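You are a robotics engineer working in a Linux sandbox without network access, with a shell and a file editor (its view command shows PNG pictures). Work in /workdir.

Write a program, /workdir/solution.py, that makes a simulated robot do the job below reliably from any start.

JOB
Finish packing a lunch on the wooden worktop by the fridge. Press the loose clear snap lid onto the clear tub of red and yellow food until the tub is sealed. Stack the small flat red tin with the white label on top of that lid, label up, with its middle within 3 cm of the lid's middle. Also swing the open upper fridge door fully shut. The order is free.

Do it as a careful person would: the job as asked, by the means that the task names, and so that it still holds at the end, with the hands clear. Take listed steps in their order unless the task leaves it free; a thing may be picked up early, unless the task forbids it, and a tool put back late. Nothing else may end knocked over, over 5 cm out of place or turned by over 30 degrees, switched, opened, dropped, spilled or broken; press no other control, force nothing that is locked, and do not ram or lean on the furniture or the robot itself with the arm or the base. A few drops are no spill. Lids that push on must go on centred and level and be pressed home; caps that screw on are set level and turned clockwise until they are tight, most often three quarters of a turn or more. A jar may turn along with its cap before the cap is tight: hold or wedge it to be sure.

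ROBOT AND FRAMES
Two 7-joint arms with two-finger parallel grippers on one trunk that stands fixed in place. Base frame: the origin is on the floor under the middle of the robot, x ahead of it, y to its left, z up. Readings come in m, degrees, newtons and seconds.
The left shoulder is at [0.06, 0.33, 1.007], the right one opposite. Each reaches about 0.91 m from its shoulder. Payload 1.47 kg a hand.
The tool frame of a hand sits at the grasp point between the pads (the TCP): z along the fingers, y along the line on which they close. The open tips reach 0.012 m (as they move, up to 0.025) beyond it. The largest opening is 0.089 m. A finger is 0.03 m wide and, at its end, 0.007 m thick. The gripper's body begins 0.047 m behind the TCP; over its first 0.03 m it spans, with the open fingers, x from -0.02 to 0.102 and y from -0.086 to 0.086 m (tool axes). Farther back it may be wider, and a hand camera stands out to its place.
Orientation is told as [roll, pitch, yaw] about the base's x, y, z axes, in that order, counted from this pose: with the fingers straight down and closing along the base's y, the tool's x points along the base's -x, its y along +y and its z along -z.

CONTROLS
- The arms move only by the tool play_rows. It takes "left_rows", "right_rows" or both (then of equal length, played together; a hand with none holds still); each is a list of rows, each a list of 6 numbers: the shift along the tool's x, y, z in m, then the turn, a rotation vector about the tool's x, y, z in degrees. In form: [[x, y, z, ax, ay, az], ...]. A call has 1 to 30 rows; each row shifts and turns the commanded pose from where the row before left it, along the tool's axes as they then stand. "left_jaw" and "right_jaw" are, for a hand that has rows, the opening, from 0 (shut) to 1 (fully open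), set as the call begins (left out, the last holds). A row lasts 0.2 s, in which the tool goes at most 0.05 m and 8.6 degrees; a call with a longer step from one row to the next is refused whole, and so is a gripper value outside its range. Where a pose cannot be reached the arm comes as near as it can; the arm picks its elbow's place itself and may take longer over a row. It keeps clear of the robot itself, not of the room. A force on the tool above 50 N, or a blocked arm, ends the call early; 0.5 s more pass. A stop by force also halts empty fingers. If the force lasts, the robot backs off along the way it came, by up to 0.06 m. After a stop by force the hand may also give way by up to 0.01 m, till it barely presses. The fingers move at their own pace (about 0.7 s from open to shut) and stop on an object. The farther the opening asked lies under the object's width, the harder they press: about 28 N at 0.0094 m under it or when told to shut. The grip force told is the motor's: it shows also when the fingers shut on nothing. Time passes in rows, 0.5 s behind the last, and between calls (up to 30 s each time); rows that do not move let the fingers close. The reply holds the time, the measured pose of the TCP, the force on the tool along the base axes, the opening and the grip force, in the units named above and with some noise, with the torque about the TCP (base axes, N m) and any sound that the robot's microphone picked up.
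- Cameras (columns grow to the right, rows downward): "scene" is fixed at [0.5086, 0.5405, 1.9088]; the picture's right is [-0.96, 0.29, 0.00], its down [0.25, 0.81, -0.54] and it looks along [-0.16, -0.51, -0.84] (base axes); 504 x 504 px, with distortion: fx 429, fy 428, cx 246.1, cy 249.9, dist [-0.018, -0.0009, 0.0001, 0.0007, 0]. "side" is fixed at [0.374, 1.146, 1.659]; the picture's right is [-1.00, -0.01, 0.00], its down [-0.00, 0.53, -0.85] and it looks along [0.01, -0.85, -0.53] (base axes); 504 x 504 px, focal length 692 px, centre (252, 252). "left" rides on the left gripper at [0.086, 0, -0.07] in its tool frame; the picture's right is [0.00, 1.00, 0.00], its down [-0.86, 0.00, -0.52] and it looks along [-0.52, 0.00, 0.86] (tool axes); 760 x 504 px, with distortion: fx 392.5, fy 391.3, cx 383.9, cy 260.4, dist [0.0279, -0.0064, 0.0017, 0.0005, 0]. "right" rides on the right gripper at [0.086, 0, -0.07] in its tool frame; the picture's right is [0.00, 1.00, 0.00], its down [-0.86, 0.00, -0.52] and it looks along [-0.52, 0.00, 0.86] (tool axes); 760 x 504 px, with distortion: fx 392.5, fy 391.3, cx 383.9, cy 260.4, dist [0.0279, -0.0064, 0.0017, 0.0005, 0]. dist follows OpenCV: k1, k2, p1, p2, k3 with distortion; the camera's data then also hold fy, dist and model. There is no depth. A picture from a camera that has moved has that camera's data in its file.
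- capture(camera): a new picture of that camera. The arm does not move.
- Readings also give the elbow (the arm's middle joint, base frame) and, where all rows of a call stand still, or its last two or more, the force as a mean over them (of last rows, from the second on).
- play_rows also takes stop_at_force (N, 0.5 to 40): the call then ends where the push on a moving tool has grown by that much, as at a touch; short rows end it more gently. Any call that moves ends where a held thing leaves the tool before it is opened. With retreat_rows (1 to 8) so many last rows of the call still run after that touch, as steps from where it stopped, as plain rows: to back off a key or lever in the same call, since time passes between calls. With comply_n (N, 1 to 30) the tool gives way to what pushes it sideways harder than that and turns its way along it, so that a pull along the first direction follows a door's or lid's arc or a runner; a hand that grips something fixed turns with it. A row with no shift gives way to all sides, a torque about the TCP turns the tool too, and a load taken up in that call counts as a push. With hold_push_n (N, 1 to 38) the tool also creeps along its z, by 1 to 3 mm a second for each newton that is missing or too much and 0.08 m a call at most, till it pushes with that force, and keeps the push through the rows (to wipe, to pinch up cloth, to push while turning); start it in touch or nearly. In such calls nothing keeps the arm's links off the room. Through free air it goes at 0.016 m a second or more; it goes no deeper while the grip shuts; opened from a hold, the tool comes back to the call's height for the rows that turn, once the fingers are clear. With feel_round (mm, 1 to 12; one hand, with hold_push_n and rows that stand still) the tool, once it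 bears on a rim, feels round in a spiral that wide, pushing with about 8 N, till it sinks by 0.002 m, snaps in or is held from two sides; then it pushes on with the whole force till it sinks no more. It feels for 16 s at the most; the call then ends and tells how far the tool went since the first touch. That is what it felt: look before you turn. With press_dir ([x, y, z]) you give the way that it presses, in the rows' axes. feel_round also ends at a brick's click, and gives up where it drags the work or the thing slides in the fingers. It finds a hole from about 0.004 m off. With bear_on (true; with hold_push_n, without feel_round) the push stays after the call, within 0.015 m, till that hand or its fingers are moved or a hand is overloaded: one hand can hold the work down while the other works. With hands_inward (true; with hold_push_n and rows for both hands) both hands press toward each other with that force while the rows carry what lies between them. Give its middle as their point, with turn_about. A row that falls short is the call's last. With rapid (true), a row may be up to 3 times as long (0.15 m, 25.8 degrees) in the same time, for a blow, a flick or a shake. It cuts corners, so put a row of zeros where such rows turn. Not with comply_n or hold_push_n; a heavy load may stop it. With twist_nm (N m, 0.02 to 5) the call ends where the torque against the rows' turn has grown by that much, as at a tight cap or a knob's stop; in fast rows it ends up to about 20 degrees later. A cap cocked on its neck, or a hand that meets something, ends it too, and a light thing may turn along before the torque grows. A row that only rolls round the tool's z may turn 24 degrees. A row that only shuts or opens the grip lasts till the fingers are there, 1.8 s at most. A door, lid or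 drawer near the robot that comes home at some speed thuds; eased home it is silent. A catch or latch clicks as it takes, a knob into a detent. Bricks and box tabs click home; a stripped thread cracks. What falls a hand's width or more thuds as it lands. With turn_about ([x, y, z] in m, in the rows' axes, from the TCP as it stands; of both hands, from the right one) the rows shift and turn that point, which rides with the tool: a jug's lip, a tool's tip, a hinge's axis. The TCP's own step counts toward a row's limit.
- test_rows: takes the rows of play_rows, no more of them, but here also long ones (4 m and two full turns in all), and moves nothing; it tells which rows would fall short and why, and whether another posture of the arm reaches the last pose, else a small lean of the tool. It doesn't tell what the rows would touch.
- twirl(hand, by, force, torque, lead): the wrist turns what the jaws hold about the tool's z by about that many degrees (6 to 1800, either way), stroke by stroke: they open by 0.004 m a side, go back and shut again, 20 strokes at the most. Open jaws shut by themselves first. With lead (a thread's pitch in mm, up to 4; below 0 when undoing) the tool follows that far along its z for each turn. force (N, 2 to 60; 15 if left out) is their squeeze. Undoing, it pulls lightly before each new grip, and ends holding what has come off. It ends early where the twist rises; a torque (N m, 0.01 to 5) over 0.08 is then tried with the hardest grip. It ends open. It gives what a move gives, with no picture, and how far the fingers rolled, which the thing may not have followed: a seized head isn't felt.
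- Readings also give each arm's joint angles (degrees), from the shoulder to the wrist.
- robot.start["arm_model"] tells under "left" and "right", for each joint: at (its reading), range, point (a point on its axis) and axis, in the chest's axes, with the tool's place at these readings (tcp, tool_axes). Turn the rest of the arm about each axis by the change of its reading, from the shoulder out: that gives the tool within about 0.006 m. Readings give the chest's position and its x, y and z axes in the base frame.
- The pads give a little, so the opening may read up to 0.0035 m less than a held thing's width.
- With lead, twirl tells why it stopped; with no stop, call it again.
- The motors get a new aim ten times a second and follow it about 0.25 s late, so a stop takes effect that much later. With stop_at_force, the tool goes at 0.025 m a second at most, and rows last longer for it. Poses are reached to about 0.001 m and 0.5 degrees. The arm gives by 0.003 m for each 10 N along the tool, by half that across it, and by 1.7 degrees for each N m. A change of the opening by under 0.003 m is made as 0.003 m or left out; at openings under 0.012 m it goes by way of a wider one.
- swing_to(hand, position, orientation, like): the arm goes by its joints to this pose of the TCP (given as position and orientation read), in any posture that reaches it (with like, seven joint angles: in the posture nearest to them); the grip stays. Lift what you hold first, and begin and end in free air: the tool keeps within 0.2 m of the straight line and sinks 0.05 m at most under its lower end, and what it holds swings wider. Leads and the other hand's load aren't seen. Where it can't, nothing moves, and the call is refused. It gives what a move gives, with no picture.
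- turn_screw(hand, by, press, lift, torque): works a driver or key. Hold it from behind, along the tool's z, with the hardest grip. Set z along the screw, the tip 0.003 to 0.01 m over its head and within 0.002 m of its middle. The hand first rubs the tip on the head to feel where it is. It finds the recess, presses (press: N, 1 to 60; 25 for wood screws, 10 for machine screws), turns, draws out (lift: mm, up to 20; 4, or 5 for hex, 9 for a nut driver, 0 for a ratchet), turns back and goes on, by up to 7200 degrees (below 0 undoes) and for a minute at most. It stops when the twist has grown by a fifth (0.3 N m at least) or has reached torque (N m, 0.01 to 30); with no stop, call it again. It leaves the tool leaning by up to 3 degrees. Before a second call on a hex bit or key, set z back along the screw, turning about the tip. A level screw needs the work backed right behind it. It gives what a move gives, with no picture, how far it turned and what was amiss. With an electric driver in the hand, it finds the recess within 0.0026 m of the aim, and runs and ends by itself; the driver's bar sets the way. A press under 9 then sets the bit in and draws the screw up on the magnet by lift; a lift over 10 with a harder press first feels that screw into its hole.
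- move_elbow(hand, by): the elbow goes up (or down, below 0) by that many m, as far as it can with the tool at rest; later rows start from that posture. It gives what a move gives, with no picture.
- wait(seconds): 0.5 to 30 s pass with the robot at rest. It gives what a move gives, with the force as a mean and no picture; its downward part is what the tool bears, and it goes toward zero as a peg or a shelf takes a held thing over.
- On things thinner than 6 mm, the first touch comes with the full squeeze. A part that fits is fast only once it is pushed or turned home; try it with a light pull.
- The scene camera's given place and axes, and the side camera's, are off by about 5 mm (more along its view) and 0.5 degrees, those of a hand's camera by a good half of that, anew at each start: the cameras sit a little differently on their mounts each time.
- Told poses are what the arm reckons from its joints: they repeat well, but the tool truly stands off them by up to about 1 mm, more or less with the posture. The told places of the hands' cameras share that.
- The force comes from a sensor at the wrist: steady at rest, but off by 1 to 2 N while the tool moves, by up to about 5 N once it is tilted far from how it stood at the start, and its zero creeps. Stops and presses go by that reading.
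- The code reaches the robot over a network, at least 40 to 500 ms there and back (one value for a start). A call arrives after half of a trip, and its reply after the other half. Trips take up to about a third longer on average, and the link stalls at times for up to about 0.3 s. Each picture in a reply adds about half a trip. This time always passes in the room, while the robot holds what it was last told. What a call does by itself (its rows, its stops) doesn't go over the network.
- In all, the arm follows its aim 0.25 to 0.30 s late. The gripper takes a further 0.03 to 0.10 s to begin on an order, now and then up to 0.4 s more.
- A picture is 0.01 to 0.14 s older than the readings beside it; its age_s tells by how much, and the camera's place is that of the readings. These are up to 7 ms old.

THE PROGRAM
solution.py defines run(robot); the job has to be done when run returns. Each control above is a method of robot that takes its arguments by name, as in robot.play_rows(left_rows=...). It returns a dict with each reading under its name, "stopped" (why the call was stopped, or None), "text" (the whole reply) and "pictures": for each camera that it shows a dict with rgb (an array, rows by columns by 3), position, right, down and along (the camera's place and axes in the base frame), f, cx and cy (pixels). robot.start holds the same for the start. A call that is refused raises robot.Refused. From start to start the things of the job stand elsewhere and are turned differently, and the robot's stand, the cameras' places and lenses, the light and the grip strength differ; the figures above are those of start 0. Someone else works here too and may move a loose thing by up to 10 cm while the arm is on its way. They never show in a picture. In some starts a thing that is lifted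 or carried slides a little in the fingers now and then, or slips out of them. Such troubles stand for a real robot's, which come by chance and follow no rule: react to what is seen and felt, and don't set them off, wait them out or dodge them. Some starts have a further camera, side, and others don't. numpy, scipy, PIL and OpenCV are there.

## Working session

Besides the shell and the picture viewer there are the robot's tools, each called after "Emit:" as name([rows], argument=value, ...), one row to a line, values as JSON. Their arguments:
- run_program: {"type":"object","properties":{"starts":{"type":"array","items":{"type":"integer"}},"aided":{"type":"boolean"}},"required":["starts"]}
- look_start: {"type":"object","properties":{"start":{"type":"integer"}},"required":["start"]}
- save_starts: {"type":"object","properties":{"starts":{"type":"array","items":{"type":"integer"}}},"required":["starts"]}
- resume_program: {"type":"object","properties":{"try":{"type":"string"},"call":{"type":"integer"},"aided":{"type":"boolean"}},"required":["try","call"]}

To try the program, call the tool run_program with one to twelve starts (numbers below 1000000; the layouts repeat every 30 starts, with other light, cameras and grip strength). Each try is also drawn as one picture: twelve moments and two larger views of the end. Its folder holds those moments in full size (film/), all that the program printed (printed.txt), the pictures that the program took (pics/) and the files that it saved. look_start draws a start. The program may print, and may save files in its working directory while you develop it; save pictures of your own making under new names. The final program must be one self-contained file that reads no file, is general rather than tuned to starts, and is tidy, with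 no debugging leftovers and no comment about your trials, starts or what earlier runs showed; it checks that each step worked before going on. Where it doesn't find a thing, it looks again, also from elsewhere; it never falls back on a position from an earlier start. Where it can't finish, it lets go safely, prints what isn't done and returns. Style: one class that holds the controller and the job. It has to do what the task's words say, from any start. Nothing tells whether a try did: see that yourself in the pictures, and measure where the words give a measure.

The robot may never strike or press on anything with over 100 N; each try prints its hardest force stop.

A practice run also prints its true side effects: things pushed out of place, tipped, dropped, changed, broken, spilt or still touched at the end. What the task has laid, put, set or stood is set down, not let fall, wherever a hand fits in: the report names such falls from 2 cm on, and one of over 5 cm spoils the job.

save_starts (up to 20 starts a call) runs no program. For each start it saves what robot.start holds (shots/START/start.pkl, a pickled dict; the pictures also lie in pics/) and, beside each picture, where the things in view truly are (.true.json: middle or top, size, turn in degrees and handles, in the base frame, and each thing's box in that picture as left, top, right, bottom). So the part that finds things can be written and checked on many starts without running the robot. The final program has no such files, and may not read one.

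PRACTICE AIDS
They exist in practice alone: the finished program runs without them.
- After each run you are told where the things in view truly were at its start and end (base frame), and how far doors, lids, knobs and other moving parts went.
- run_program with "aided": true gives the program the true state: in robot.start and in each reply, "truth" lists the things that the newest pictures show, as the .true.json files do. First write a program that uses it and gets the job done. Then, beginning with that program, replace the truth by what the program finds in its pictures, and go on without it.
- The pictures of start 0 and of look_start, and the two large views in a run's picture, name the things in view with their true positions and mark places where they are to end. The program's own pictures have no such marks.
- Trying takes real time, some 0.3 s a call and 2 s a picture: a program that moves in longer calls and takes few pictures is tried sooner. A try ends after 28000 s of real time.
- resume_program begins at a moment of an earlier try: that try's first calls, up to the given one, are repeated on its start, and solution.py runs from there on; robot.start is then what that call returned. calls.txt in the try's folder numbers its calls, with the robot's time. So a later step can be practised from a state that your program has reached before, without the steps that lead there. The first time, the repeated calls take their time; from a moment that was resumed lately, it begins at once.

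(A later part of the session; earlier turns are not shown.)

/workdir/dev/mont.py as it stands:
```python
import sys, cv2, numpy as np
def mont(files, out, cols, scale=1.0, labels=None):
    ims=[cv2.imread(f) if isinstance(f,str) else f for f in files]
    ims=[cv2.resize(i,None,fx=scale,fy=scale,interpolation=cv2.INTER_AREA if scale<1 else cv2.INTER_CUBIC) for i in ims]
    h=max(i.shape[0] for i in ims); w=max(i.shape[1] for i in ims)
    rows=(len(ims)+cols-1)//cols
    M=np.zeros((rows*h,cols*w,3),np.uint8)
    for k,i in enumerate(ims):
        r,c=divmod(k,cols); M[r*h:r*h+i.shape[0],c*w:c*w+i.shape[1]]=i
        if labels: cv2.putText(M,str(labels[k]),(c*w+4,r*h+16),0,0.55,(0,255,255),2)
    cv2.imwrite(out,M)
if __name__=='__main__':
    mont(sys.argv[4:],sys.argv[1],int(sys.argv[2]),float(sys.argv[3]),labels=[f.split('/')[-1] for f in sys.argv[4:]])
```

```bash
cd /workdir && cat src/d_see.py src/e_look.py
```

```text
    # -------------------------------------------------------------- seeing

    @staticmethod
    def layer(picture, mix):
        if mix not in picture:
            picture[mix] = picture["log"] @ np.array(mix, np.float32)
        return picture[mix]

    def beside_wood(self, picture):
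        """A picture's log colours, counted from those of the worktop's wood."""
        if "wood" not in picture:
            spots = apply(self.worktop, np.mgrid[-0.19:0.19:20j, -0.3:0.3:30j, 0:0:1j].reshape(3, -1).T)
            colours = np.stack([self.sample(picture, picture["log"][..., k], spots) for k in range(3)], 1)
            colours = colours[np.isfinite(colours[:, 0])]
            picture["wood"] = np.median(colours if len(colours) > 20 else picture["log"].reshape(-1, 3), axis=0)
        return picture["log"] - picture["wood"]

    def marker(self, name, picture):
        """The pixels whose colour tells a thing from the others, and the share it has of them."""
        if name == "worktop":
            colour = picture["log"] - np.median(picture["log"], axis=(0, 1))
            return (colour @ WARM > -0.2) & (colour[..., 0] > -0.3), 0.5
        colour = self.beside_wood(picture)
        light, warm, red = colour.mean(2), colour @ WARM, -(colour @ GREEN)
        if name == "tin":
            paper = cv2.morphologyEx(light, cv2.MORPH_CLOSE, np.ones((9, 9), np.uint8))
            return (paper - light > 0.3) & (paper > -0.6) & (warm < -0.15) & (np.abs(red) < 0.3), 0.06
        return {"lid": ((warm < -0.08) & (light > -0.8) & (red > -0.4), 0.7),
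                "tub": (red > 0.3, 0.2),
                "roll": (red < -0.5, 0.7),
                "caddy": ((warm > 0.25) & (red < 0.3), 0.7)}[name]

    @staticmethod
    def grid(name, middle, reach, cell):
        """Points at an outline's level that hold it wherever it is within reach."""
        count = int((np.hypot(*OUTLINE[name][:2]) + reach) / cell) + 6
        span = np.arange(-count, count + 1) * cell
        return np.stack(np.meshgrid(span, span, [OUTLINE[name][3]]), -1)[:, :, 0] + middle

    def top_view(self, pictures, layers, grid):
        """The mean of the pictures' layers on a grid; zero where none of them shows it."""
        values = np.array([self.sample(picture, layer.astype(np.float32), grid)
                           for picture, layer in zip(pictures, layers)])
        return np.nansum(values, 0) / np.maximum(np.isfinite(values).sum(0), 1)

    def slopes(self, pictures, mix, grid, faint):
        """Which way a mix of colours rises on a grid (less than `faint` a cell counts little), and what is in view."""
        total = np.zeros(grid.shape, np.float32)
        for picture in pictures:
            values = self.sample(picture, self.layer(picture, mix), grid)
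            slope = np.stack(np.gradient(cv2.GaussianBlur(values, (3, 3), 0)), -1)
            seen = np.isfinite(slope).all(-1, keepdims=True)
            slope = np.where(seen, slope, 0)
            size = np.linalg.norm(slope, axis=-1, keepdims=True)
            total += np.dstack([slope * size / (size ** 2 + faint ** 2), seen])
        return total / np.maximum(total[..., 2:], 1)

    def food_shift(self, pictures):
        """How far the food's pattern, which shows even through the lid, lies from where it was measured."""
        cell, reach = 0.003, 0.12
        grid = self.grid("tub", self.things["tub"][:3, 3], reach, cell)
        rim = int(reach / cell)
        inner = grid[rim:-rim, rim:-rim]
        food = (np.abs(apply(np.linalg.inv(self.things["tub"]), inner)[..., :2]) < np.add(OUTLINE["tub"][:2], 0.005)).all(-1)
        before = self.slopes(self.close_ups["tub"], GREEN, inner, 0.05) * food[..., None]
        scores = cv2.matchTemplate(self.slopes(pictures, GREEN, grid, 0.01)[..., :2], before[..., :2], cv2.TM_CCORR)
        self.dbg = scores
        return (np.array(cv2.minMaxLoc(scores)[3]) - rim) * cell

    @staticmethod
    def best_match(name, slopes, grid, weight):
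        """Slides an outline over a map of colour slopes: its best pose and score.

        The map's third layer tells what was in view; a missing edge counts against it there.
        """
        length, width, corner, level, _ = OUTLINE[name]
        cell = grid[0, 1, 0] - grid[0, 0, 0]
        rim = int(np.hypot(length, width) / cell) + 5
        near = np.stack(np.meshgrid(*[np.arange(-rim, rim + 1) * cell] * 2), -1)
        weight = weight[rim:-rim, rim:-rim]
        best = (None, -1.0)
        for yaw in np.arange(0, 180, np.degrees(1.5 / rim)):
            out = np.abs(near @ turn("z", yaw)[:2, :2]) - [length - corner, width - corner]
            distance = np.linalg.norm(np.maximum(out, 0), axis=-1) + np.minimum(out.max(-1), 0) - corner
            template = np.stack(np.gradient(np.tanh(-distance / cell)), -1)
            size = np.linalg.norm(template, axis=-1)
            template = np.dstack([template, -0.25 * size]) / (0.75 * size.sum())
            scores = cv2.matchTemplate(slopes, template.astype(np.float32), cv2.TM_CCORR)
            _, score, _, (column, row) = cv2.minMaxLoc(scores * weight)
            if score > best[1]:
                best = (flat(*(grid[row + rim, column + rim] - level * UP), yaw), score)
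        return best

    def search(self, name, pictures, middle, reach, trust=0.0):
        """The pose near `middle` at which a thing fits best, and how well (up to 1).

        `trust` is how much an outline counts where the thing's own colours are not seen in it.
        """
        cell = 0.006 if name == "worktop" else 0.003
        grid = self.grid(name, middle, reach, cell)
        marks, shares = zip(*[self.marker(name, picture) for picture in pictures])
        across = int(OUTLINE[name][1] / cell) * 2 - 1
        weight = cv2.blur(self.top_view(pictures, marks, grid), (across, across)) / shares[0]
        return self.best_match(name, self.slopes(pictures, OUTLINE[name][4], grid, 0.02), grid, np.clip(weight, trust, 1))

    def edges(self, name, pose, picture, reach):
        """Rays to where an outline's straight sides appear, with their normals and places on it."""
        length, width, corner, level, mix = OUTLINE[name]
        along = np.linspace(-1, 1, 25)
        points = np.concatenate([np.c_[0 * along + side * length, along * (width - corner)] for side in (-1, 1)]
                                + [np.c_[along * (length - corner), 0 * along + side * width] for side in (-1, 1)])
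        normals = np.repeat([[-1.0, 0, 0], [1, 0, 0], [0, -1, 0], [0, 1, 0]], len(along), 0)
        points = np.c_[points, np.full(len(points), level)]
        eye = apply(np.linalg.inv(pose), self.camera_pose(picture)[:3, 3]) - points
        offsets = np.arange(-reach, reach, 0.0004)
        lines = apply(pose, points[:, None] + offsets[:, None] * normals[:, None])
        fall = -np.gradient(self.sample(picture, self.layer(picture, mix), lines), axis=1)
        usable = np.isfinite(fall).all(1) & (eye[:, 2] > 0.03)
        if name in ("tub", "worktop"):  # not where the wall or the side is seen, too
            usable &= (eye * normals).sum(1) < 0.05 * eye[:, 2]
        fall = np.nan_to_num(fall)
        peak = fall.argmax(1)
        weight = np.maximum(fall - 0.5 * fall.max(1, keepdims=True), 0)
        weight *= np.abs(np.arange(len(offsets)) - peak[:, None]) <= 5
        usable &= (fall.max(1) > 0.008) & (peak > 1) & (peak < len(offsets) - 2)
        found = points + (weight @ offsets / np.maximum(weight.sum(1), 1e-9))[:, None] * normals
        rays = apply(np.linalg.inv(self.camera_pose(picture)) @ pose, found[usable])
        return rays, normals[usable], points[usable]

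    def refine(self, poses, pictures, calibrate=None):
        """Fits the outlines of several things to the pictures, and one camera's mount with them.

        Returns their poses and, for each, the share of its outline that was confirmed.
        """
        names, poses = list(poses), dict(poses)
        for reach in (0.012, 0.006, 0.0035):
            found = [(k, picture, *self.edges(name, poses[name], picture, reach))
                     for k, name in enumerate(names) for picture in pictures]

            def misfits(values):
                moves = values[6:].reshape(-1, 4)
                inverse = [np.linalg.inv(poses[name] @ flat(x, y, 0, yaw)) for name, (x, y, yaw, _) in zip(names, moves)]
                eyes = {id(picture): self.camera_pose(picture, values[:6] if picture["camera"] == calibrate else None)
                        for picture in pictures}
                gaps = []
                for k, picture, rays, normals, points in found:
                    eye = inverse[k] @ eyes[id(picture)]
                    sight = rays @ eye[:3, :3].T
                    hits = eye[:3, 3] + sight * ((points[:, 2] - eye[2, 3]) / sight[:, 2])[:, None]
                    gaps.append(((hits - points) * normals).sum(1) - moves[k, 3])
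                return gaps

            def residuals(values):
                gaps = np.concatenate(misfits(values)) / (reach / 7)
                prior = np.r_[[0.003] * 3, [0.35] * 3, [0.02, 0.02, 10, 0.0003] * len(names)]
                return np.r_[0.4 * np.sign(gaps) * np.sqrt(np.log1p(gaps ** 2)), values / prior]

            first = np.r_[self.mount.get(calibrate, np.zeros(6)), np.zeros(4 * len(names))]
            values = least_squares(residuals, first, x_scale="jac", max_nfev=15).x
            gaps = misfits(values)
            for name, (x, y, yaw, _) in zip(names, values[6:].reshape(-1, 4)):
                poses[name] = poses[name] @ flat(x, y, 0, yaw)
            if calibrate:
                self.mount[calibrate] = values[:6]
        confirmed = {name: set() for name in names}
        for (k, _, _, _, points), gap in zip(found, gaps):
            confirmed[names[k]] |= {tuple(point[:2]) for point in points[np.abs(gap) < 0.0012]}
        return poses, {name: len(points) / 100 for name, points in confirmed.items()}

    # ------------------------------------------------------------- looking

    def look(self, spot, side, distance, slant):
        """A picture of a spot from the left hand, as a list: empty if no view near that one is reached.

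        `side` is counted from the worktop's x axis.
        """
        side += yaw_of(self.worktop)
        views = [self.viewpoint(spot, side + aside, distance + back, slant + steeper)
                 for back in (0, 0.05) for steeper in (0, -12, 12) for aside in (0, 25, -25, 50, -50)]
        return [self.capture("left")] if self.travel("left", *views) else []

    def set_worktop(self, pose):
        """Keeps the worktop's pose, with its x axis away from the robot."""
        self.worktop = pose if pose[:2, 0] @ pose[:2, 3] > 0 else pose @ turn("z", 180)

    def find_worktop(self):
        pictures = [self.prepare(camera, self.state["pictures"][camera]) for camera in ("scene", "left")]
        for _ in range(3):
            pose, score = self.search("worktop", pictures, [0.5, 0.1, WORKTOP_HEIGHT], 0.4)
            if score > LEAST_SCORE["worktop"]:
                return self.set_worktop(pose)
            self.move({"left": [shift(-0.05, 0, 0.02) @ self.pose("left") @ turn("z", -35)]})
            pictures += [self.capture("scene"), self.capture("left")]
        raise Setback("the worktop was not found")

    def covered(self):
        """Whether the lid lies on the tub."""
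        return "lid" in self.things and self.things["lid"][2, 3] > WORKTOP_HEIGHT + SEAT_HEIGHT / 2

    def note(self, **poses):
        """Keeps where things are; a covered tub goes with its lid."""
        self.things.update(poses)
        if self.covered():
            self.things["tub"] = shift(z=WORKTOP_HEIGHT - self.things["lid"][2, 3]) @ self.things["lid"]

    def find_things(self, pictures):
        """Finds the things in pictures of the whole worktop: side by side, or already stacked."""
        middle = self.worktop[:3, 3]
        poses, scores = {}, {}
        for name in SIZE:
            poses[name], scores[name] = self.search(name, pictures, middle, 0.36)
        lid, score = self.search("lid", pictures, middle + SEAT_HEIGHT * UP, 0.36, trust=0.6)
        if score > max(scores["lid"], scores["tub"]):
            poses["lid"], scores["lid"], scores["tub"] = lid, score, 0
            tin, score = self.search("tin", pictures, apply(lid, [0, 0, SIZE["lid"][2]]), 0.07)
            if score > scores["tin"]:
                poses["tin"], scores["tin"] = tin, score
        self.things = {name: poses[name] for name in SIZE if scores[name] > LEAST_SCORE[name]}
        sharp = {name: pose for name, pose in self.things.items() if name in ("lid", "tub", "tin")}
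        poses, _ = self.refine(dict(sharp, worktop=self.worktop), pictures, "left")
        self.worktop = poses.pop("worktop")
        self.note(**poses)

    def survey(self):
        """Looks over the whole worktop, and again from elsewhere if a thing is missing."""
        self.set_jaw("left", 0)
        for views in SURVEY_VIEWS:
            pictures = [picture for x, y, side, slant in views
                        for picture in self.look(apply(self.worktop, [x, y, 0]), side, 0.40, slant)]
            if pictures:
                pose, score = self.search("worktop", pictures, self.worktop[:3, 3], 0.06)
                if score > LEAST_SCORE["worktop"]:
                    self.set_worktop(pose)
                self.find_things(pictures)
                self.surveyed = len(self.things) == len(SIZE)
                if self.surveyed:
                    return

    def measure(self, *names):
        """Measures things exactly, each from close by and from two sides."""
        for sides in ((0, 240), (0, 240), (120, 300)):
            for name in names:
                if name not in self.things:
                    raise Setback(f"the {name} was not found")
                spot = self.things[name][:3, 3] + OUTLINE[name][3] * UP
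                self.close_ups[name] = [picture for side in sides for picture in self.look(spot, side, 0.22, 6)]
                sides = sides[::-1]
            if all([self.still_there(name, self.close_ups[name]) for name in names]):
                pictures = [picture for name in names for picture in self.close_ups[name]]
                poses, confirmed = self.refine({name: self.things[name] for name in names}, pictures, "left")
                self.note(**poses)
                if min(confirmed.values()) > 0.5:
                    return
        raise Setback(f"the {' or the '.join(names)} could not be measured")

    def still_there(self, name, pictures, within=0.012):
        """Whether pictures show a thing where it was; if it is elsewhere, that is noted."""
        was = self.things[name]
        pose, score = self.search(name, pictures, was[:3, 3], 0.12, trust=0.6)
        if (score > 0.1 and np.linalg.norm(pose[:2, 3] - was[:2, 3]) < within
                and abs(wrap(yaw_of(pose) - yaw_of(was), 180)) < 8):
            return True
        if score < LEAST_SCORE[name]:
            raise Setback(f"the {name} is not to be seen where it was")
        self.note(**{name: pose})
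        return False

    # ------------------------------------------------------------ the door

    def see_door(self):
        """The angle at which the door's pale free end stands out from the dark floor, or None."""
        angles = np.arange(7, 80, 0.5)
        across = np.array([(DOOR_WIDTH - 0.04, -0.035), (DOOR_WIDTH - 0.015, -0.035),
                           (DOOR_WIDTH + 0.015, 0.012), (DOOR_WIDTH + 0.04, 0.012)])
        points = np.array([[(x, y, DOOR_BOTTOM + z) for z in np.linspace(0.02, 0.2, 10)] for x, y in across])
        points = np.array([apply(self.door_frame(angle), points) for angle in angles])
        spot = apply(self.door_frame(25), [DOOR_WIDTH, 0, DOOR_BOTTOM + 0.07])
        for picture in self.look(spot, 55, 0.75, 55):
            light = self.sample(picture, picture["log"].mean(2), points)
            contrast = np.nan_to_num(light[:, :2].min(1) - light[:, 2:].max(1))
            contrast = np.clip(contrast, -0.5, 0.8).mean(1)
            if contrast.max() > 0.2:
                return float(angles[contrast > 0.8 * contrast.max()].mean())
        return None

    def door_path(self, angles):
        """The right hand's poses with its fingertips on the door's outer face at these angles."""
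        ways = list(itertools.product((48, 58, 38), (175, 160, 190), (0, 180)))
        holds = [tool_pose([0, 0, 0, *(lean * heading(side)), side + camera]) @ shift(z=-tip_reach(0) - 0.006)
                 for lean, side, camera in ways]
        level = turn("z", yaw_of(self.worktop))
        spots = [shift(*apply(self.door_frame(angle), [0.535, DOOR_FACE, 0.24])) @ level for angle in angles]
        paths = np.array(spots)[None] @ np.array(holds)[:, None]
        postures, able = self.postures("right", paths)
        for path, body in zip(paths[able], self.body("right", postures[able], 0)[:, :, :-FINGER_SPHERES]):
            if min(self.room_gap(spheres, [block(self.door_frame(angle), spans) for spans in DOOR])
                   for spheres, angle in zip(body, angles)) > 0.005:
                return list(path)
        raise Setback("the door's outer face is out of reach")

    def shut_door(self):
        angle = self.see_door()
        if angle is None:
            raise Setback("the open door was not found")
        self.door_angle = angle
        path = self.door_path(np.r_[np.linspace(angle + 5, 5, 10), -1.5])
        self.set_jaw("right", 0)
        if not self.travel("right", path[0]):
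            raise Setback("no way leads round the door")
        self.heard = ""
        self.move({"right": path[1:-1]}, stride=0.015)
        for force in (10, 25, 40):
            self.move({"right": path[-1:]}, stride=0.004, stop_at_force=force)
            if "click" in self.heard:
                break
        tip = apply(np.linalg.inv(self.door_frame(0)) @ self.pose("right"), [0, 0, tip_reach(0)])
        home = "click" in self.heard or tip[1] < DOOR_FACE + 0.012
        self.move({"right": [path[-2], path[-3]]}, stride=0.02)
        self.door_angle = 0.0
        self.park("right")
        if not home or self.see_door() is not None:
            raise Setback("the door did not stay shut")

    def park(self, hand):
        """Takes a hand to a place before its shoulder, out of the other's way."""
        shoulder = self.arms[hand]["point"][1]
        self.travel(hand, *[tool_pose([shoulder[0] + ahead, shoulder[1] + aside * LID_SIDE[hand], 1.17, 0, 0, side])
                            for ahead, aside in ((0.3, 0), (0.3, 0.1), (0.25, -0.1)) for side in (90, 270)])
```

```bash
cd /workdir && cat src/f_lid.py src/g_tin.py
```

```text
    # ------------------------------------------------------------- the lid

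    @staticmethod
    def beside_lid(hand, lean, camera):
        """A hand's pose with its fingertips on the middle of the lid's side, counted from there."""
        pose = tool_pose([0, 0, 0, *lean, camera])
        tips = apply(pose, fingertips(LID_JAWS[hand]))
        rise = 0.002 - tips[:, 2].min()
        low = tips[tips[:, 2] + rise < 0.008]
        outward = LID_SIDE[hand] * low[:, 0]
        touch = low[outward < outward.min() + 0.0005].mean(0)
        return shift(-touch[0], -touch[1], rise) @ pose

    def rate_carry(self, start, end, half, ways=LID_WAYS):
        """The best hold for taking the lid from one pose to another, and its merit.

        The poses' x axes point from the right hand to the left, `half` away.
        """
        carry = [raised(start), start, start, raised(start), *between(raised(start), raised(end), 8), end, end, raised(end)]
        apart = np.zeros(len(carry))
        apart[[0, 1, -2, -1]] = 0.007
        things = self.obstacles(without=("worktop", "lid", "tub"))
        tub = self.obstacles(only="tub")
        beside_tub = np.array([np.linalg.norm(pose[:2, 3] - self.things["tub"][:2, 3]) > 0.04 for pose in carry])
        choices = {}
        for hand in HANDS:
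            holds = np.array([self.beside_lid(hand, *way) for way in ways[hand]])
            sides = np.array([pose @ shift(LID_SIDE[hand] * (half + gap)) for pose, gap in zip(carry, apart)])
            paths = sides[None] @ holds[:, None]
            postures, able = self.postures(hand, paths)
            if not able.any():
                return None, -np.inf
            body = self.body(hand, postures[able], LID_JAWS[hand])
            gap = np.min([self.room_gap(body, things), self.own_gap(hand, body) + 0.01,
                          np.where(beside_tub, self.room_gap(body, tub), 1),
                          self.room_gap(body[:, :, :-FINGER_SPHERES], self.obstacles(only="worktop"))], axis=0).min(1)
            usable = list(itertools.compress(ways[hand], able))
            effort = np.abs([lean for lean, _ in usable]) @ ([8e-4, 0] if hand == "left" else [0.5e-4, 2e-4])
            choices[hand] = usable, holds[able], body, gap, effort
        (*_, body_l, gap_l, effort_l), (*_, body_r, gap_r, effort_r) = choices.values()
        gap = np.minimum(self.body_gap(body_l[:, None], body_r[None]).min(2) + 0.008, np.minimum.outer(gap_l, gap_r))
        merit = np.where(gap > 0, np.minimum(gap, 0.015) - np.add.outer(effort_l, effort_r), -np.inf)
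        best = dict(zip(HANDS, np.unravel_index(merit.argmax(), merit.shape)))
        plan = dict(start=start, at=start, end=end, half=half, gap=gap[best["left"], best["right"]],
                    ways={hand: [choices[hand][0][best[hand]]] for hand in HANDS},
                    holds={hand: choices[hand][1][best[hand]] for hand in HANDS})
        return plan, merit.max()

    def plan_carry(self, lid, end):
        """The best way to carry the lid between two poses, by its ends or by its sides."""
        best = None, -np.inf
        for quarter, flip in itertools.product(range(4), (0, 180)):
            first, last = lid @ turn("z", 90 * quarter), end @ turn("z", 90 * quarter + flip)
            if all(abs(wrap(yaw_of(pose) - 70)) < 100 for pose in (first, last)):
                plan, merit = self.rate_carry(first, last, SIZE["lid"][quarter % 2] / 2)
                merit -= 2e-5 * abs(wrap(yaw_of(last) - yaw_of(first)))
                best = max(best, (plan, merit), key=lambda pair: pair[1])
        return best

    def has_room(self, lid):
        """Whether the lid could lie at a pose: on the worktop and clear of the other things."""
        spots = apply(lid, np.mgrid[-0.085:0.085:7j, -0.057:0.057:5j, 0.005:0.005:1j].reshape(3, -1).T)
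        if (np.abs(apply(np.linalg.inv(self.worktop), spots)[:, :2]) > OUTLINE["worktop"][:2]).any():
            return False
        return self.room_gap(np.c_[spots, np.full(len(spots), 0.02)], self.obstacles(without=("worktop", "lid")), 0) > 0

    def plan_stopover(self):
        """The best carry to a free place nearby from which the tub is well within reach, and its merit."""
        lid, seat = self.things["lid"], self.things["tub"] @ shift(z=SEAT_HEIGHT)
        places = [self.worktop @ flat(*numbers)
                  for numbers in self.random.uniform([-0.13, -0.2, 0, 0], [0.1, 0.24, 0, 180], (1000, 4))]
        places = sorted(filter(self.has_room, places), key=lambda place: np.linalg.norm(place[:2, 3] - lid[:2, 3]))
        best = None, -np.inf
        for place in places[:60]:
            plan, merit = self.plan_carry(lid, place)
            if merit > best[1]:
                best = max(best, (plan, min(merit, self.plan_carry(place, seat)[1])), key=lambda pair: pair[1])
            if best[1] > 0.007:
                break
        return best

    def place_to_put_back(self, plan):
        """The free place nearest to the held lid's start at which the hands can set it down."""
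        for x, y in sorted(itertools.product(np.arange(-0.16, 0.17, 0.02), repeat=2), key=np.linalg.norm):
            offset = shift(x, y)
            if self.has_room(offset @ self.things["lid"]):
                if self.rate_carry(plan["at"], offset @ plan["start"], plan["half"], plan["ways"])[1] > -0.005:
                    return offset @ plan["start"]
        return plan["start"]

    def lid_hands(self, plan, poses, apart=0.0):
        """Both hands' poses for the lid's poses."""
        return {hand: [pose @ shift(LID_SIDE[hand] * (plan["half"] + apart)) @ plan["holds"][hand] for pose in poses]
                for hand in HANDS}

    def squeeze(self):
        """How hard the hands press toward each other."""
        line = self.pose("left")[:3, 3] - self.pose("right")[:3, 3]
        return (self.force("left") - self.force("right")) @ line / np.linalg.norm(line) / 2

    def move_lid(self, plan, goal, squeeze=SQUEEZE, stride=0.012):
        """Takes the held lid a short way, the right hand making up what the squeeze lacks."""
        poses = [plan["at"]] + between(plan["at"], goal, 2)
        paths = self.lid_hands(plan, poses)
        errors = {hand: self.pose(hand) - paths[hand].pop(0) for hand in HANDS}
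        slack = (errors["right"] - errors["left"])[:3, 3] @ plan["at"][:3, 0]
        if abs(slack) > 0.006 or self.squeeze() - plan["idle"] < 1.5:
            raise Setback("the lid slipped out")
        inward = slack + GIVE * (squeeze + plan["idle"] - self.squeeze())
        paths["right"] = [shift(*(inward * lid[:3, 0])) @ pose for lid, pose in zip(poses[1:], paths["right"])]
        if self.move(paths, stride=stride, rest=2):
            raise Setback("the lid met something on its way")
        plan["at"] = goal

    def take_lid(self, plan):
        """Brings the fingertips down on both sides of the lid and squeezes it between them."""
        start = plan["start"]
        self.move(self.lid_hands(plan, [start @ shift(z=0.02)], 0.007), stride=0.02)
        if self.move(self.lid_hands(plan, [start], 0.007), stride=0.005, stop_at_force=5):
            raise Setback("the fingers met something beside the lid")
        plan["idle"] = self.squeeze()
        self.move(self.lid_hands(plan, [start], 0.002), stride=0.003)
        still = [[0.0] * 6] * 10
        self.call("play_rows", left_rows=still, right_rows=still, hands_inward=True, hold_push_n=SQUEEZE)
        self.call("wait", seconds=0.5)
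        # The fork's fingers tell where the lid now lies along the line of the squeeze.
        pushed = (np.linalg.inv(start) @ self.pose("left"))[0, 3] - plan["holds"]["left"][0, 3] - plan["half"]
        span = (np.linalg.inv(start) @ (self.pose("left") - self.pose("right")))[0, 3]
        span -= (plan["holds"]["left"] - plan["holds"]["right"])[0, 3]
        if self.squeeze() - plan["idle"] < SQUEEZE / 2 or abs(span - 2 * plan["half"]) > 0.007:
            raise Setback("the lid was not caught between the hands")
        plan["start"] = plan["at"] = start @ shift(pushed)
        plan["holds"] = {hand: np.linalg.inv(plan["at"] @ shift(LID_SIDE[hand] * plan["half"])) @ self.pose(hand)
                         for hand in HANDS}

    def bring_lid_over(self, plan, place):
        """Raises the held lid, carries it level and lowers it to just above a place.

        The squeeze is eased on the way down, so that the lid will not spring aside when it is let go.
        """
        lifted, over = raised(plan["at"]), raised(place)
        count = max(np.linalg.norm(over[:2, 3] - lifted[:2, 3]) / 0.04, abs(wrap(yaw_of(over) - yaw_of(lifted))) / 9)
        for pose in between(plan["at"], lifted, 2) + between(lifted, over, int(count) + 1):
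            self.move_lid(plan, pose)
        for height, share in ((0.022, 0.7), (0.009, 0.5)):
            self.move_lid(plan, shift(z=height) @ place, share * SQUEEZE, stride=0.008)

    def release_lid(self, plan):
        """Takes any weight off the lid, parts the hands and raises them."""
        for _ in range(4):
            if max(self.force(hand)[2] for hand in HANDS) < 3:
                break
            self.move({hand: [shift(z=0.0015) @ self.pose(hand)] for hand in HANDS}, rest=2)
        line = np.r_[heading(yaw_of(plan["at"])), 0]
        apart = 0.006 + GIVE * max(self.squeeze(), 0)
        self.move({hand: [shift(*(LID_SIDE[hand] * apart * line)) @ self.pose(hand)] for hand in HANDS}, stride=0.003)
        self.move({hand: [shift(z=0.05) @ self.pose(hand)] for hand in HANDS}, stride=0.015)

    def tub_below(self):
        """Whether the tub is still under the held lid; if not, its new place is noted."""
        moved = self.food_shift([self.capture(hand) for hand in HANDS])
        if np.linalg.norm(moved) < 0.01:
            return True
        self.note(tub=shift(*moved) @ self.things["tub"])
        return False

    def carry_lid(self, plan):
        """Carries out a plan; if the tub has gone from under the lid, the lid is put back."""
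        self.park("right")
        for hand, (ready,) in self.lid_hands(plan, [raised(plan["start"])], 0.007).items():
            self.set_jaw(hand, LID_JAWS[hand])
            if not self.travel(hand, ready):
                raise Setback(f"the {hand} hand cannot get to the lid")
        if not self.still_there("lid", [self.capture(camera) for camera in HANDS + ("scene",)]):
            raise Setback("the lid has been moved")
        try:
            self.take_lid(plan)
            end = plan["end"]
            self.bring_lid_over(plan, end)
            onto_tub = end[2, 3] > WORKTOP_HEIGHT + SEAT_HEIGHT / 2
            if onto_tub and not self.tub_below():
                end, onto_tub = self.place_to_put_back(plan), False
                self.bring_lid_over(plan, end)
            self.move_lid(plan, shift(z=0.004 if onto_tub else 0.001) @ end, SQUEEZE / 2, stride=0.004)
            self.note(lid=end @ turn("z", 90 * (plan["half"] < SIZE["lid"][0] / 2)))
        finally:
            self.release_lid(plan)
        self.park("right")

    def rub_lid(self, seated):
        """Slides the lid round under the fingertip, ever wider, until the TCP has sunk to `seated`."""
        middle = self.pose("left")
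        radii = (0, 0.0025, 0.004, 0.0055, 0.007, 0.0085, 0.01)
        for inner, outer in zip(radii, radii[1:]):
            middle[2, 3] = self.pose("left")[2, 3]
            lap = [shift(*(radius * heading(30 * k))) @ middle for k, radius in enumerate(np.linspace(inner, outer, 13))]
            self.move({"left": lap[1:]}, hold_push_n=3, rest=2)
            if self.pose("left")[2, 3] < seated:
                return

    def push_lid(self, idle):
        """Pushes ever harder till the lid snaps, giving way to sideways forces, then eases off the same way."""
        pushed = np.zeros(3)
        for _ in range(16):
            force = self.force("left") - idle
            if "snap" in self.heard or force[2] > PRESS - 1:
                break
            step = GIVE * np.r_[force[:2], -1.5 * min(PRESS - force[2], 9)]
            pushed += step
            if self.move({"left": [shift(*step) @ self.pose("left")]}, rest=2):
                break
        self.move({"left": [shift(*-pushed) @ self.pose("left")]}, stride=0.004)

    def press_lid(self):
        """Seats the lid on the tub's rim and presses it home; tells whether it snapped on."""
        self.set_jaw("left", 0)
        self.measure("lid")
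        lid = self.things["lid"]
        top = apply(lid, [0, 0, SIZE["lid"][2] + tip_reach(0)])
        if not self.travel("left", *[tool_pose([*(top + 0.05 * UP), 0, 0, yaw_of(lid) + side])
                                     for side in (0, 180, 90, 270)]):
            raise Setback("the lid's middle is out of reach")
        if not self.still_there("lid", [self.capture("left")]):
            raise Setback("the tub has been moved")
        idle = self.force("left")
        self.heard = ""
        touched = self.lower("left", 0.035, 0.022)
        if touched:
            if self.pose("left")[2, 3] > top[2] + 0.0005:
                self.rub_lid(top[2] + 0.0005)
            self.push_lid(idle)
        self.move({"left": [shift(z=0.05) @ self.pose("left")]}, stride=0.01)
        if not touched:
            raise Setback("the lid was not under the finger")
        return "snap" in self.heard

    def seal_tub(self):
        for _ in range(3):
            if self.covered():
                break
            self.measure("lid", "tub")
            plan, merit = self.plan_carry(self.things["lid"], self.things["tub"] @ shift(z=SEAT_HEIGHT))
            if merit < 0:
                plan, merit = max((plan, merit), self.plan_stopover(), key=lambda pair: pair[1])
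            if merit == -np.inf:
                raise Setback("no way was found to carry the lid to the tub")
            self.carry_lid(plan)
        if not self.covered():
            raise Setback("the lid did not get onto the tub")
        if not self.press_lid():
            self.measure("lid")
            plan, merit = self.plan_stopover()
            if merit > -np.inf:
                self.carry_lid(plan)
            raise Setback("the lid did not snap on")

    # ------------------------------------------------------------- the tin

    @staticmethod
    def astride_tin(quarter, lean):
        """A hand's pose with its fingers low on two sides of the tin, counted from the tin's foot."""
        width = SIZE["tin"][1 - quarter % 2]
        pose = turn("z", 90 * quarter) @ tool_pose([0, 0, 0, lean, 0, 0])
        pads = apply(pose, [0, 0, tip_reach(width) - 0.01])
        return shift(-pads[0], -pads[1], 0.004 - apply(pose, fingertips(width))[:, 2].min()) @ pose

    def plan_tin(self):
        """The best hand and hold for taking the tin onto the lid."""
        tin = self.things["tin"]
        middle = apply(self.things["lid"], [0, 0, SIZE["lid"][2]])
        boxes = self.obstacles(without=("worktop", "tin"))
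        leans, spins = (0, 12, -12, 24, -24, 36, -36), (0, 30, -30, 60, -60)
        carries = [[raised(tin), tin @ shift(z=0.02), tin, raised(tin)] + between(raised(tin), raised(end), 5) + [end]
                   for end in (flat(*middle, yaw_of(tin) + spin) for spin in spins)]
        best, best_merit = None, -np.inf
        for hand, quarter in itertools.product(HANDS, range(4)):
            width = SIZE["tin"][1 - quarter % 2]
            holds = np.array([self.astride_tin(quarter, lean) for lean in leans])
            paths = np.concatenate(np.array(carries)[None] @ holds[:, None, None])
            postures, able = self.postures(hand, paths)
            body = self.body(hand, postures, width + TIN_PLAY)
            gap = np.min([self.room_gap(body[:, :-1], boxes).min(1),
                          self.own_gap(hand, body).min(1) + 0.01,
                          self.room_gap(body[:, :, :-FINGER_SPHERES], self.obstacles()).min(1)], axis=0)
            effort = np.add.outer(1.5e-4 * np.abs(leans), 1e-5 * np.abs(spins)).ravel()
            effort += 0.002 * (quarter % 2) + 0.003 * (hand == "right")
            merit = np.where(able & (gap > -0.004), np.minimum(gap, 0.012) - effort, -np.inf)
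            if merit.max() > best_merit:
                lean, spin = divmod(merit.argmax(), len(spins))
                best = dict(hand=hand, width=width, hold=holds[lean], yaw=yaw_of(tin) + spins[spin], gap=gap[merit.argmax()])
                best_merit = merit.max()
        if best is None:
            raise Setback("no way was found to take the tin")
        return best

    def holds_tin(self, plan):
        return abs(self.state[plan["hand"] + "_opening"] - plan["width"]) < 0.005

    def take_tin(self, plan):
        hand, tin = plan["hand"], self.things["tin"]
        self.park(HANDS[hand == "left"])
        self.set_jaw(hand, plan["width"] + TIN_PLAY)
        if not self.travel(hand, raised(tin) @ plan["hold"]):
            raise Setback(f"the {hand} hand cannot get to the tin")
        if not self.still_there("tin", [self.capture(hand)], within=0.006):
            raise Setback("the tin has been moved")
        self.move({hand: [tin @ shift(z=0.035) @ plan["hold"]]}, stride=0.015)
        if self.move({hand: [tin @ plan["hold"]]}, stride=0.005, stop_at_force=5):
            raise Setback("the fingers met something beside the tin")
        self.move({hand: [self.pose(hand)]}, jaws={hand: plan["width"] - 0.012}, rest=5)
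        if not self.holds_tin(plan):
            raise Setback("the tin was not caught")

    def bring_tin_over(self, plan, place):
        """Raises the held tin and carries it level until it hangs over a place."""
        hand = plan["hand"]
        lifted = raised(self.pose(hand) @ np.linalg.inv(plan["hold"]))
        for poses in ([lifted], between(lifted, raised(place), 5)):
            stopped = self.move({hand: [pose @ plan["hold"] for pose in poses]}, stride=0.015)
            if stopped or not self.holds_tin(plan):
                raise Setback("the tin slipped out")

    def release_tin(self, plan):
        """Sets the tin down, if it is still held, opens the hand and raises it."""
        hand = plan["hand"]
        if self.holds_tin(plan):
            self.lower(hand, 0, (self.pose(hand) @ np.linalg.inv(plan["hold"]))[2, 3] - WORKTOP_HEIGHT + 0.003)
        tin = self.pose(hand) @ np.linalg.inv(plan["hold"])
        self.set_jaw(hand, plan["width"] + TIN_PLAY)
        self.move({hand: [shift(z=0.06) @ self.pose(hand)]}, stride=0.012)
        return tin

    def tin_stacked(self):
        lid, tin = self.things["lid"], self.things["tin"]
        return tin[2, 3] > lid[2, 3] and np.linalg.norm(tin[:2, 3] - lid[:2, 3]) < 0.015

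    def stack_tin(self):
        if not self.covered():
            raise Setback("the sealed tub was not found")
        self.measure("lid", "tin")
        if not self.tin_stacked():
            plan = self.plan_tin()
            try:
                self.take_tin(plan)
                for _ in range(3):
                    place = flat(*apply(self.things["lid"], [0, 0, SIZE["lid"][2]]), plan["yaw"])
                    self.bring_tin_over(plan, place)
                    if self.still_there("lid", [self.capture(plan["hand"]), self.capture("scene")]):
                        break
            finally:
                self.release_tin(plan)
            self.note(tin=place)
            self.park("right")
        self.measure("tin", "lid")
        if not self.tin_stacked():
            raise Setback("the tin is not in the lid's middle")

    # ------------------------------------------------------------- the job

    def attempt(self, task, step, tries):
        """Runs a step until it works, looking everything over again after each setback."""
        for left in reversed(range(tries)):
            try:
                if self.worktop is None:
                    self.find_worktop()
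                if not self.surveyed:
                    self.survey()
                step()
                return True
            except (Setback, self.robot.Refused) as trouble:
                self.surveyed = False
                print(f"{'Setback' if left else 'NOT DONE'} ({task}): {trouble}")
        return False

    def run(self):
        self.attempt("shut the fridge door", self.shut_door, 3)
        if self.attempt("seal the tub", self.seal_tub, 5):
            self.attempt("stack the tin", self.stack_tin, 5)
        else:
            print("NOT DONE (stack the tin): the tub is not sealed")
        if self.worktop is not None:
            for hand in HANDS:
                self.park(hand)


def run(robot):
    LunchPacker(robot).run()
```

```bash
cd /workdir && ls; ls dev; cat dev/show.py dev/data.py dev/w6.py dev/w5.py dev/spy.py dev/rep.py build.sh dev/t2.py dev/t18.py; python dev/show.py 3 0.6 028_start122:10,22,33,44,152,155 028_start125:141,142
```

```text
__pycache__
build.sh
dev
pics
runs
shots
solution.py
src
src_ctx3
start0
v
body.py
cam.py
chk.py
data.py
e1.py
e2.py
e3.py
e4.py
e5.py
e6.py
e7.py
e8.py
e9.py
kin.py
lg.sh
lib.py
mont.py
ov.py
rep.py
runs
shots
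show.py
spy.py
summ.py
t1.py
t10.py
t11.py
t12.py
t13.py
t14.py
t15.py
t16.py
t17.py
t18.py
t19.py
t2.py
t2b.py
t3.py
t4.py
t5.py
t6.py
t7.py
t8.py
t9.py
v
w1.py
w2.py
w3.py
w4.py
w5.py
w6.py
w7.py
w8.py
import sys,pickle,cv2; sys.path.insert(0,'/workdir/dev')
from mont import mont
# show.py cols scale run:n,n,n run:n
ims=[];lab=[]
for a in sys.argv[3:]:
    run,ns=a.split(':'); d=pickle.load(open(f'/workdir/runs/{run}/data.pkl','rb')); L={p['n']:p for p in d['log']}
    for n in ns.split(','): ims.append(cv2.imdecode(L[int(n)]['rgb'],1)[...,::-1].copy()); lab.append(run[4:]+':'+n)
mont(ims,'/tmp/m.png',int(sys.argv[1]),float(sys.argv[2]),lab)
import pickle,glob,numpy as np,cv2,sys
sys.path.insert(0,'/workdir/dev')
from mont import mont
def loadall(pat='runs/017_start*'):
    D={}
    for f in glob.glob(pat+'/data.pkl'): D[int(f.split('start')[1].split('/')[0])]=pickle.load(open(f,'rb'))
    return dict(sorted(D.items()))
def src(*parts):
    return ''.join(open(f).read() for f in sorted(glob.glob('/workdir/src/*.py')))
def packer(G,d):
    class R: start=d['start']
    s=G['LunchPacker'](R); T=d['truth']; piv=T['fridge door']['pivot']
    s.worktop=G['flat'](piv[0],piv[1],.9,45)@G['shift'](-G['HINGE'][0],-G['HINGE'][1]); pics=[]
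    for p in d['log']:
        for h in ('left','right'): s.state[h+'_joint angles']=p['joints'][h]; s.state[h+'_opening']=p['opening'][h]
        pics.append(s.prepare(p['camera'],p))
    return s,pics
def load(G,run,want=lambda p:True):
    d=pickle.load(open(f'/workdir/runs/{run}/data.pkl','rb'))
    class R: start=d['start']
    s=G['LunchPacker'](R); pics=[]
    for p in d['log']:
        if not want(p): continue
        p=dict(p); p['rgb']=cv2.imdecode(p['rgb'],1)
        for h in ('left','right'): s.state[h+'_joint angles']=p['joints'][h]; s.state[h+'_opening']=p['opening'][h]
        s.mount=dict(p['mount']); pics.append(s.prepare(p['camera'],p))
    return s,pics
def at(s,p):
    s.mount=dict(p['mount']); s.worktop=p['worktop']; s.things=dict(p['things'])
def run(robot):
    r,s=spy(robot); t0=time.time()
    old=s.plan_tin
    def pt():
        q=old(); r.note('   # tin plan',q['hand'],q['width'],'gap %.4f'%q['gap'],tool_numbers(q['hold'])[3:].round()); return q
    s.plan_tin=pt
    fs=s.food_shift
    def f(p):
        v=fs(p); t=np.array(r.T['food tub']['centre'][:2])-s.things['tub'][:2,3]; r.note('   # food_shift',v,'true',t); return t
    s.food_shift=f
    try: s.run()
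    finally:
        r.note('END real %.0f s'%(time.time()-t0))
        pickle.dump(dict(start=dict(robot.start),log=r.log,truth=r.T),open('data.pkl','wb'))
def run(robot):
    r,s=spy(robot); t0=time.time()
    old=s.plan_tin
    def pt():
        q=old(); r.note('   # tin plan',q['hand'],q['width'],'gap %.4f'%q['gap'],tool_numbers(q['hold'])[3:].round()); return q
    s.plan_tin=pt
    try: s.run()
    finally:
        r.note('END real %.0f s'%(time.time()-t0))
        pickle.dump(dict(start=dict(robot.start),log=r.log,truth=r.T),open('data.pkl','wb'))


import pickle,time,traceback
class Spy:
    def __init__(s,robot): s.r=robot; s.start=robot.start; s.Refused=robot.Refused; s.log=[]; s.T={t['name']:t for t in robot.start.get('truth') or []}; s.f=open('log.txt','w'); s.n=0; s.p=None
    def note(s,*a): print(*a,file=s.f,flush=True)
    def __getattr__(s,k):
        def f(**a):
            import sys
            who='>'.join(x.name for x in traceback.extract_stack()[:-1] if x.name not in ('call','run','f','<module>','<listcomp>','wrapped') and x.filename==traceback.extract_stack()[-1].filename)
            s.n+=1
            try: o=getattr(s.r,k)(**a)
            except s.Refused as e: s.note(s.n,who,k,'REFUSED',e); raise
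            for t in o.get('truth') or []: s.T[t['name']]=t
            if k=='capture':
                c=a['camera']; p=dict(o['pictures'][c]); p['rgb']=cv2.imencode('.png',p['rgb'])[1]
                p.update(camera=c,tag=who,n=s.n,joints={h:s.p.joints(h) for h in HANDS},opening={h:s.p.state[h+'_opening'] for h in HANDS},tool={h:s.p.pose(h) for h in HANDS},truth=dict(s.T),things=dict(s.p.things),worktop=s.p.worktop,mount=dict(s.p.mount)); s.log.append(p)
                s.note(s.n,who,c,*['%s %s %s t%s %s'%(n,t['centre'],t.get('yaw'),t.get('tilt'),t.get('foot_top_z')) for n,t in s.T.items() if n in ('lid','food tub','tea tin')])
            else:
                hs=[h for h in HANDS if h+'_rows' in a or a.get('hand')==h or k=='wait']
                s.note(s.n,'t%.0f'%o['t'],who,k,{x:y for x,y in a.items() if x in('stop_at_force','hold_push_n')} or '',*['%s %s F%s o%.4f'%(h[0],o[h+'_position'],o[h+'_contact_force'],o[h+'_opening']) for h in hs],o['stopped'] or '',o.get('heard') or '', ('dq %.0f'%np.abs(np.array(o[a['hand']+'_joint angles'])-a['like']).max()) if k=='swing_to' else '')
            return o
        return f
def spy(robot):
    np.set_printoptions(precision=4,suppress=True,linewidth=200)
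    r=Spy(robot); s=LunchPacker(r); r.p=s
    def wrapf(name,show):
        old=getattr(s,name)
        def wrapped(*a,**k):
            v=old(*a,**k); r.note('   #',name,show(a,v)); return v
        setattr(s,name,wrapped)
    wrapf('search',lambda a,v:'%s %s %.1f score %.2f'%(a[0],v[0][:3,3],yaw_of(v[0]),v[1]))
    wrapf('refine',lambda a,v:' '.join('%s %s %.1f c%.2f'%(n,p[:3,3],yaw_of(p),v[1][n]) for n,p in v[0].items()))
    wrapf('see_door',lambda a,v:v)
    old=s.carry_lid
    def wrapped(p): r.note('   # plan half',p['half'],'psi %.0f>%.0f'%(yaw_of(p['start']),yaw_of(p['end'])),p['end'][:3,3],'gap %.3f'%p['gap'],*[tool_numbers(p['holds'][h])[3:].round() for h in HANDS]); return old(p)
    s.carry_lid=wrapped
    return r,s
TN={'lid':'lid','tub':'food tub','tin':'tea tin','roll':'bin bag roll','caddy':'caddy lid'}
def from_truth(r,s):
    s.capture('scene'); T=r.T; piv=T['fridge door']['pivot']
    s.worktop=flat(piv[0],piv[1],.9,45)@shift(-HINGE[0],-HINGE[1]); s.door_angle=T['fridge door']['now']
    s.things={n:flat(*T[TN[n]]['centre'][:2],T[TN[n]]['foot_top_z'][0] if n=='lid' else .9,T[TN[n]]['yaw']) for n in TN if TN[n] in T}
import sys,glob,re
for f in sorted(glob.glob('/workdir/runs/'+sys.argv[1]+'/log.txt')):
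    L=open(f).read().split('\n'); out=[]
    for i,l in enumerate(L):
        if '# plan' in l: out.append('plan h'+l.split()[3]+' '+l.split()[5])
        if 'food_shift' in l: out.append('food '+' '.join('%.0f'%(1e3*float(x)) for x in re.findall(r'-?\d+\.\d*',l)))
        if 'press_lid>capture' in l:
            t=re.search(r'food tub \[(.*?)\] (\S+)',l); d=re.search(r' lid \[(.*?)\] (\S+) t(\d+)',l)
            a=[float(x) for x in t[1].split(',')]; b=[float(x) for x in d[1].split(',')]
            out.append('off %.0f %.0f t%s'%(1e3*(b[0]-a[0]),1e3*(b[1]-a[1]),d[3]))
        if 'press_lid>lower' in l and 'stop_at' in l or 'rub_lid' in l: out.append(('rub' if 'rub_lid' in l else 'z')+'%.1f'%(1e3*float(re.search(r'l \[.*?, .*?, (.*?)\]',l)[1])-982.8))
        if 'snap' in l: out.append('SNAP'+re.search(r'F\[.*?, .*?, (.*?)\]',l)[1])
        if 'survey>look>capture' in l and (not out or out[-1]!='survey'): out.append('survey')
        if 'END' in l: out.append(l[9:])
        if 'REFUSED' in l: out.append('REFUSED')
    print(f.split('/')[-2],*out,sep=' | ')
#!/bin/sh
cd /workdir; (cat src/*.py | sed '/^def run(robot):/,$d'; cat dev/spy.py dev/${1:-w5}.py) > solution.py; python -m py_compile solution.py
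import sys,time; sys.path.insert(0,'dev')
from data import *
from cam import truth
G={}; exec(src(),G); globals().update({k:v for k,v in G.items() if k[0]!='_'})
np.set_printoptions(precision=3,suppress=True,linewidth=200)
TN={'lid':'lid','tub':'food tub','tin':'tea tin','roll':'bin bag roll','caddy':'caddy lid'}
def err(p,t,per=180): return '%5.1f %5.1f %5.1f'%(*(1000*(p[:2,3]-t['centre'][:2])),wrap(yaw_of(p)-t['yaw'],per))
if __name__=='__main__':
  for st in range(0,40,int(sys.argv[1])):
    class R: start=pickle.load(open(f'shots/{st}/start.pkl','rb'))
    s=LunchPacker(R); T=truth(st); piv=T['fridge door']['pivot']; W=flat(piv[0],piv[1],.9,45)@shift(-HINGE[0],-HINGE[1])
    pics=[s.prepare(c,p) for c,p in R.start['pictures'].items() if c in sys.argv[2]]; t=time.time()
    p,sc=s.search_worktop(pics)
    d=np.linalg.inv(W)@p
    print(st,'%.2f'%sc,d[:2,3],'%.1f'%wrap(yaw_of(d),180))
from t2 import *
import glob
for f in sorted(glob.glob('runs/'+sys.argv[1]+'/data.pkl')):
    run=f.split('/')[1]; s,pics=load(G,run,lambda p:'tub_below' in p['tag'] or 'seal_tub>measure' in p['tag'])
    for k,p in enumerate(pics):
        if 'tub_below' in p['tag'] and p['camera']=='left':
            at(s,p); s.close_ups['tub']=[q for q in pics[:k] if 'measure' in q['tag']][-2:]
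            out=[]
            for pp in (pics[k:k+3],pics[k:k+2],pics[k:k+1],pics[k+1:k+2]):
                d=s.food_shift(pp); sc=s.dbg.copy(); y,x=np.unravel_index(sc.argmax(),sc.shape); m=sc.max(); sc[max(y-5,0):y+6,max(x-5,0):x+6]=0
                out.append('%s %.0f/%.0f'%((d*1e3).round(),m,sc.max()))
            print(run,'true',((pics[k+2]['truth']['food tub']['centre'][:2]-s.things['tub'][:2,3])*1e3).round(),' | '.join(out))
```

View /tmp/m.png

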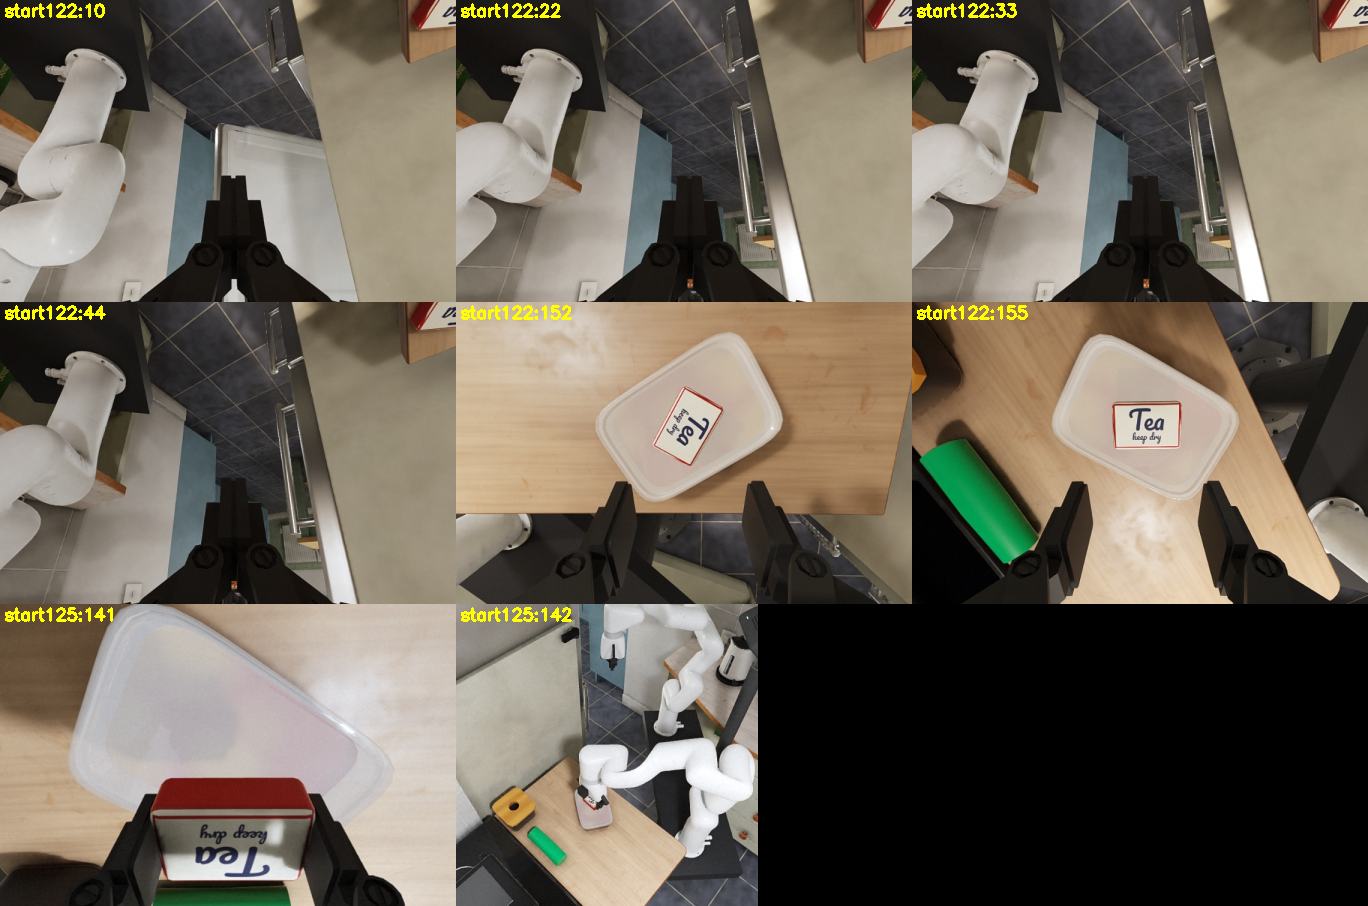

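```bash
cd /workdir && python dev/show.py 4 0.48 028_start121:57,58,108,109 028_start122:101,102 028_start123:62,63 028_start124:99,100 028_start125:95,96 028_start126:56,57; ls runs | tail -30
```

```text
017_start1
017_start12
017_start17
017_start21
017_start25
017_start28
017_start3
017_start4
017_start6
017_start8
017_start9
018_start20
019_start0
019_start13
020_start13
021_start13
022_start13
023_start120
023_start133
024_start120
024_start133
025_start120
026_start120
027_start120
028_start121
028_start122
028_start123
028_start124
028_start125
028_start126
```

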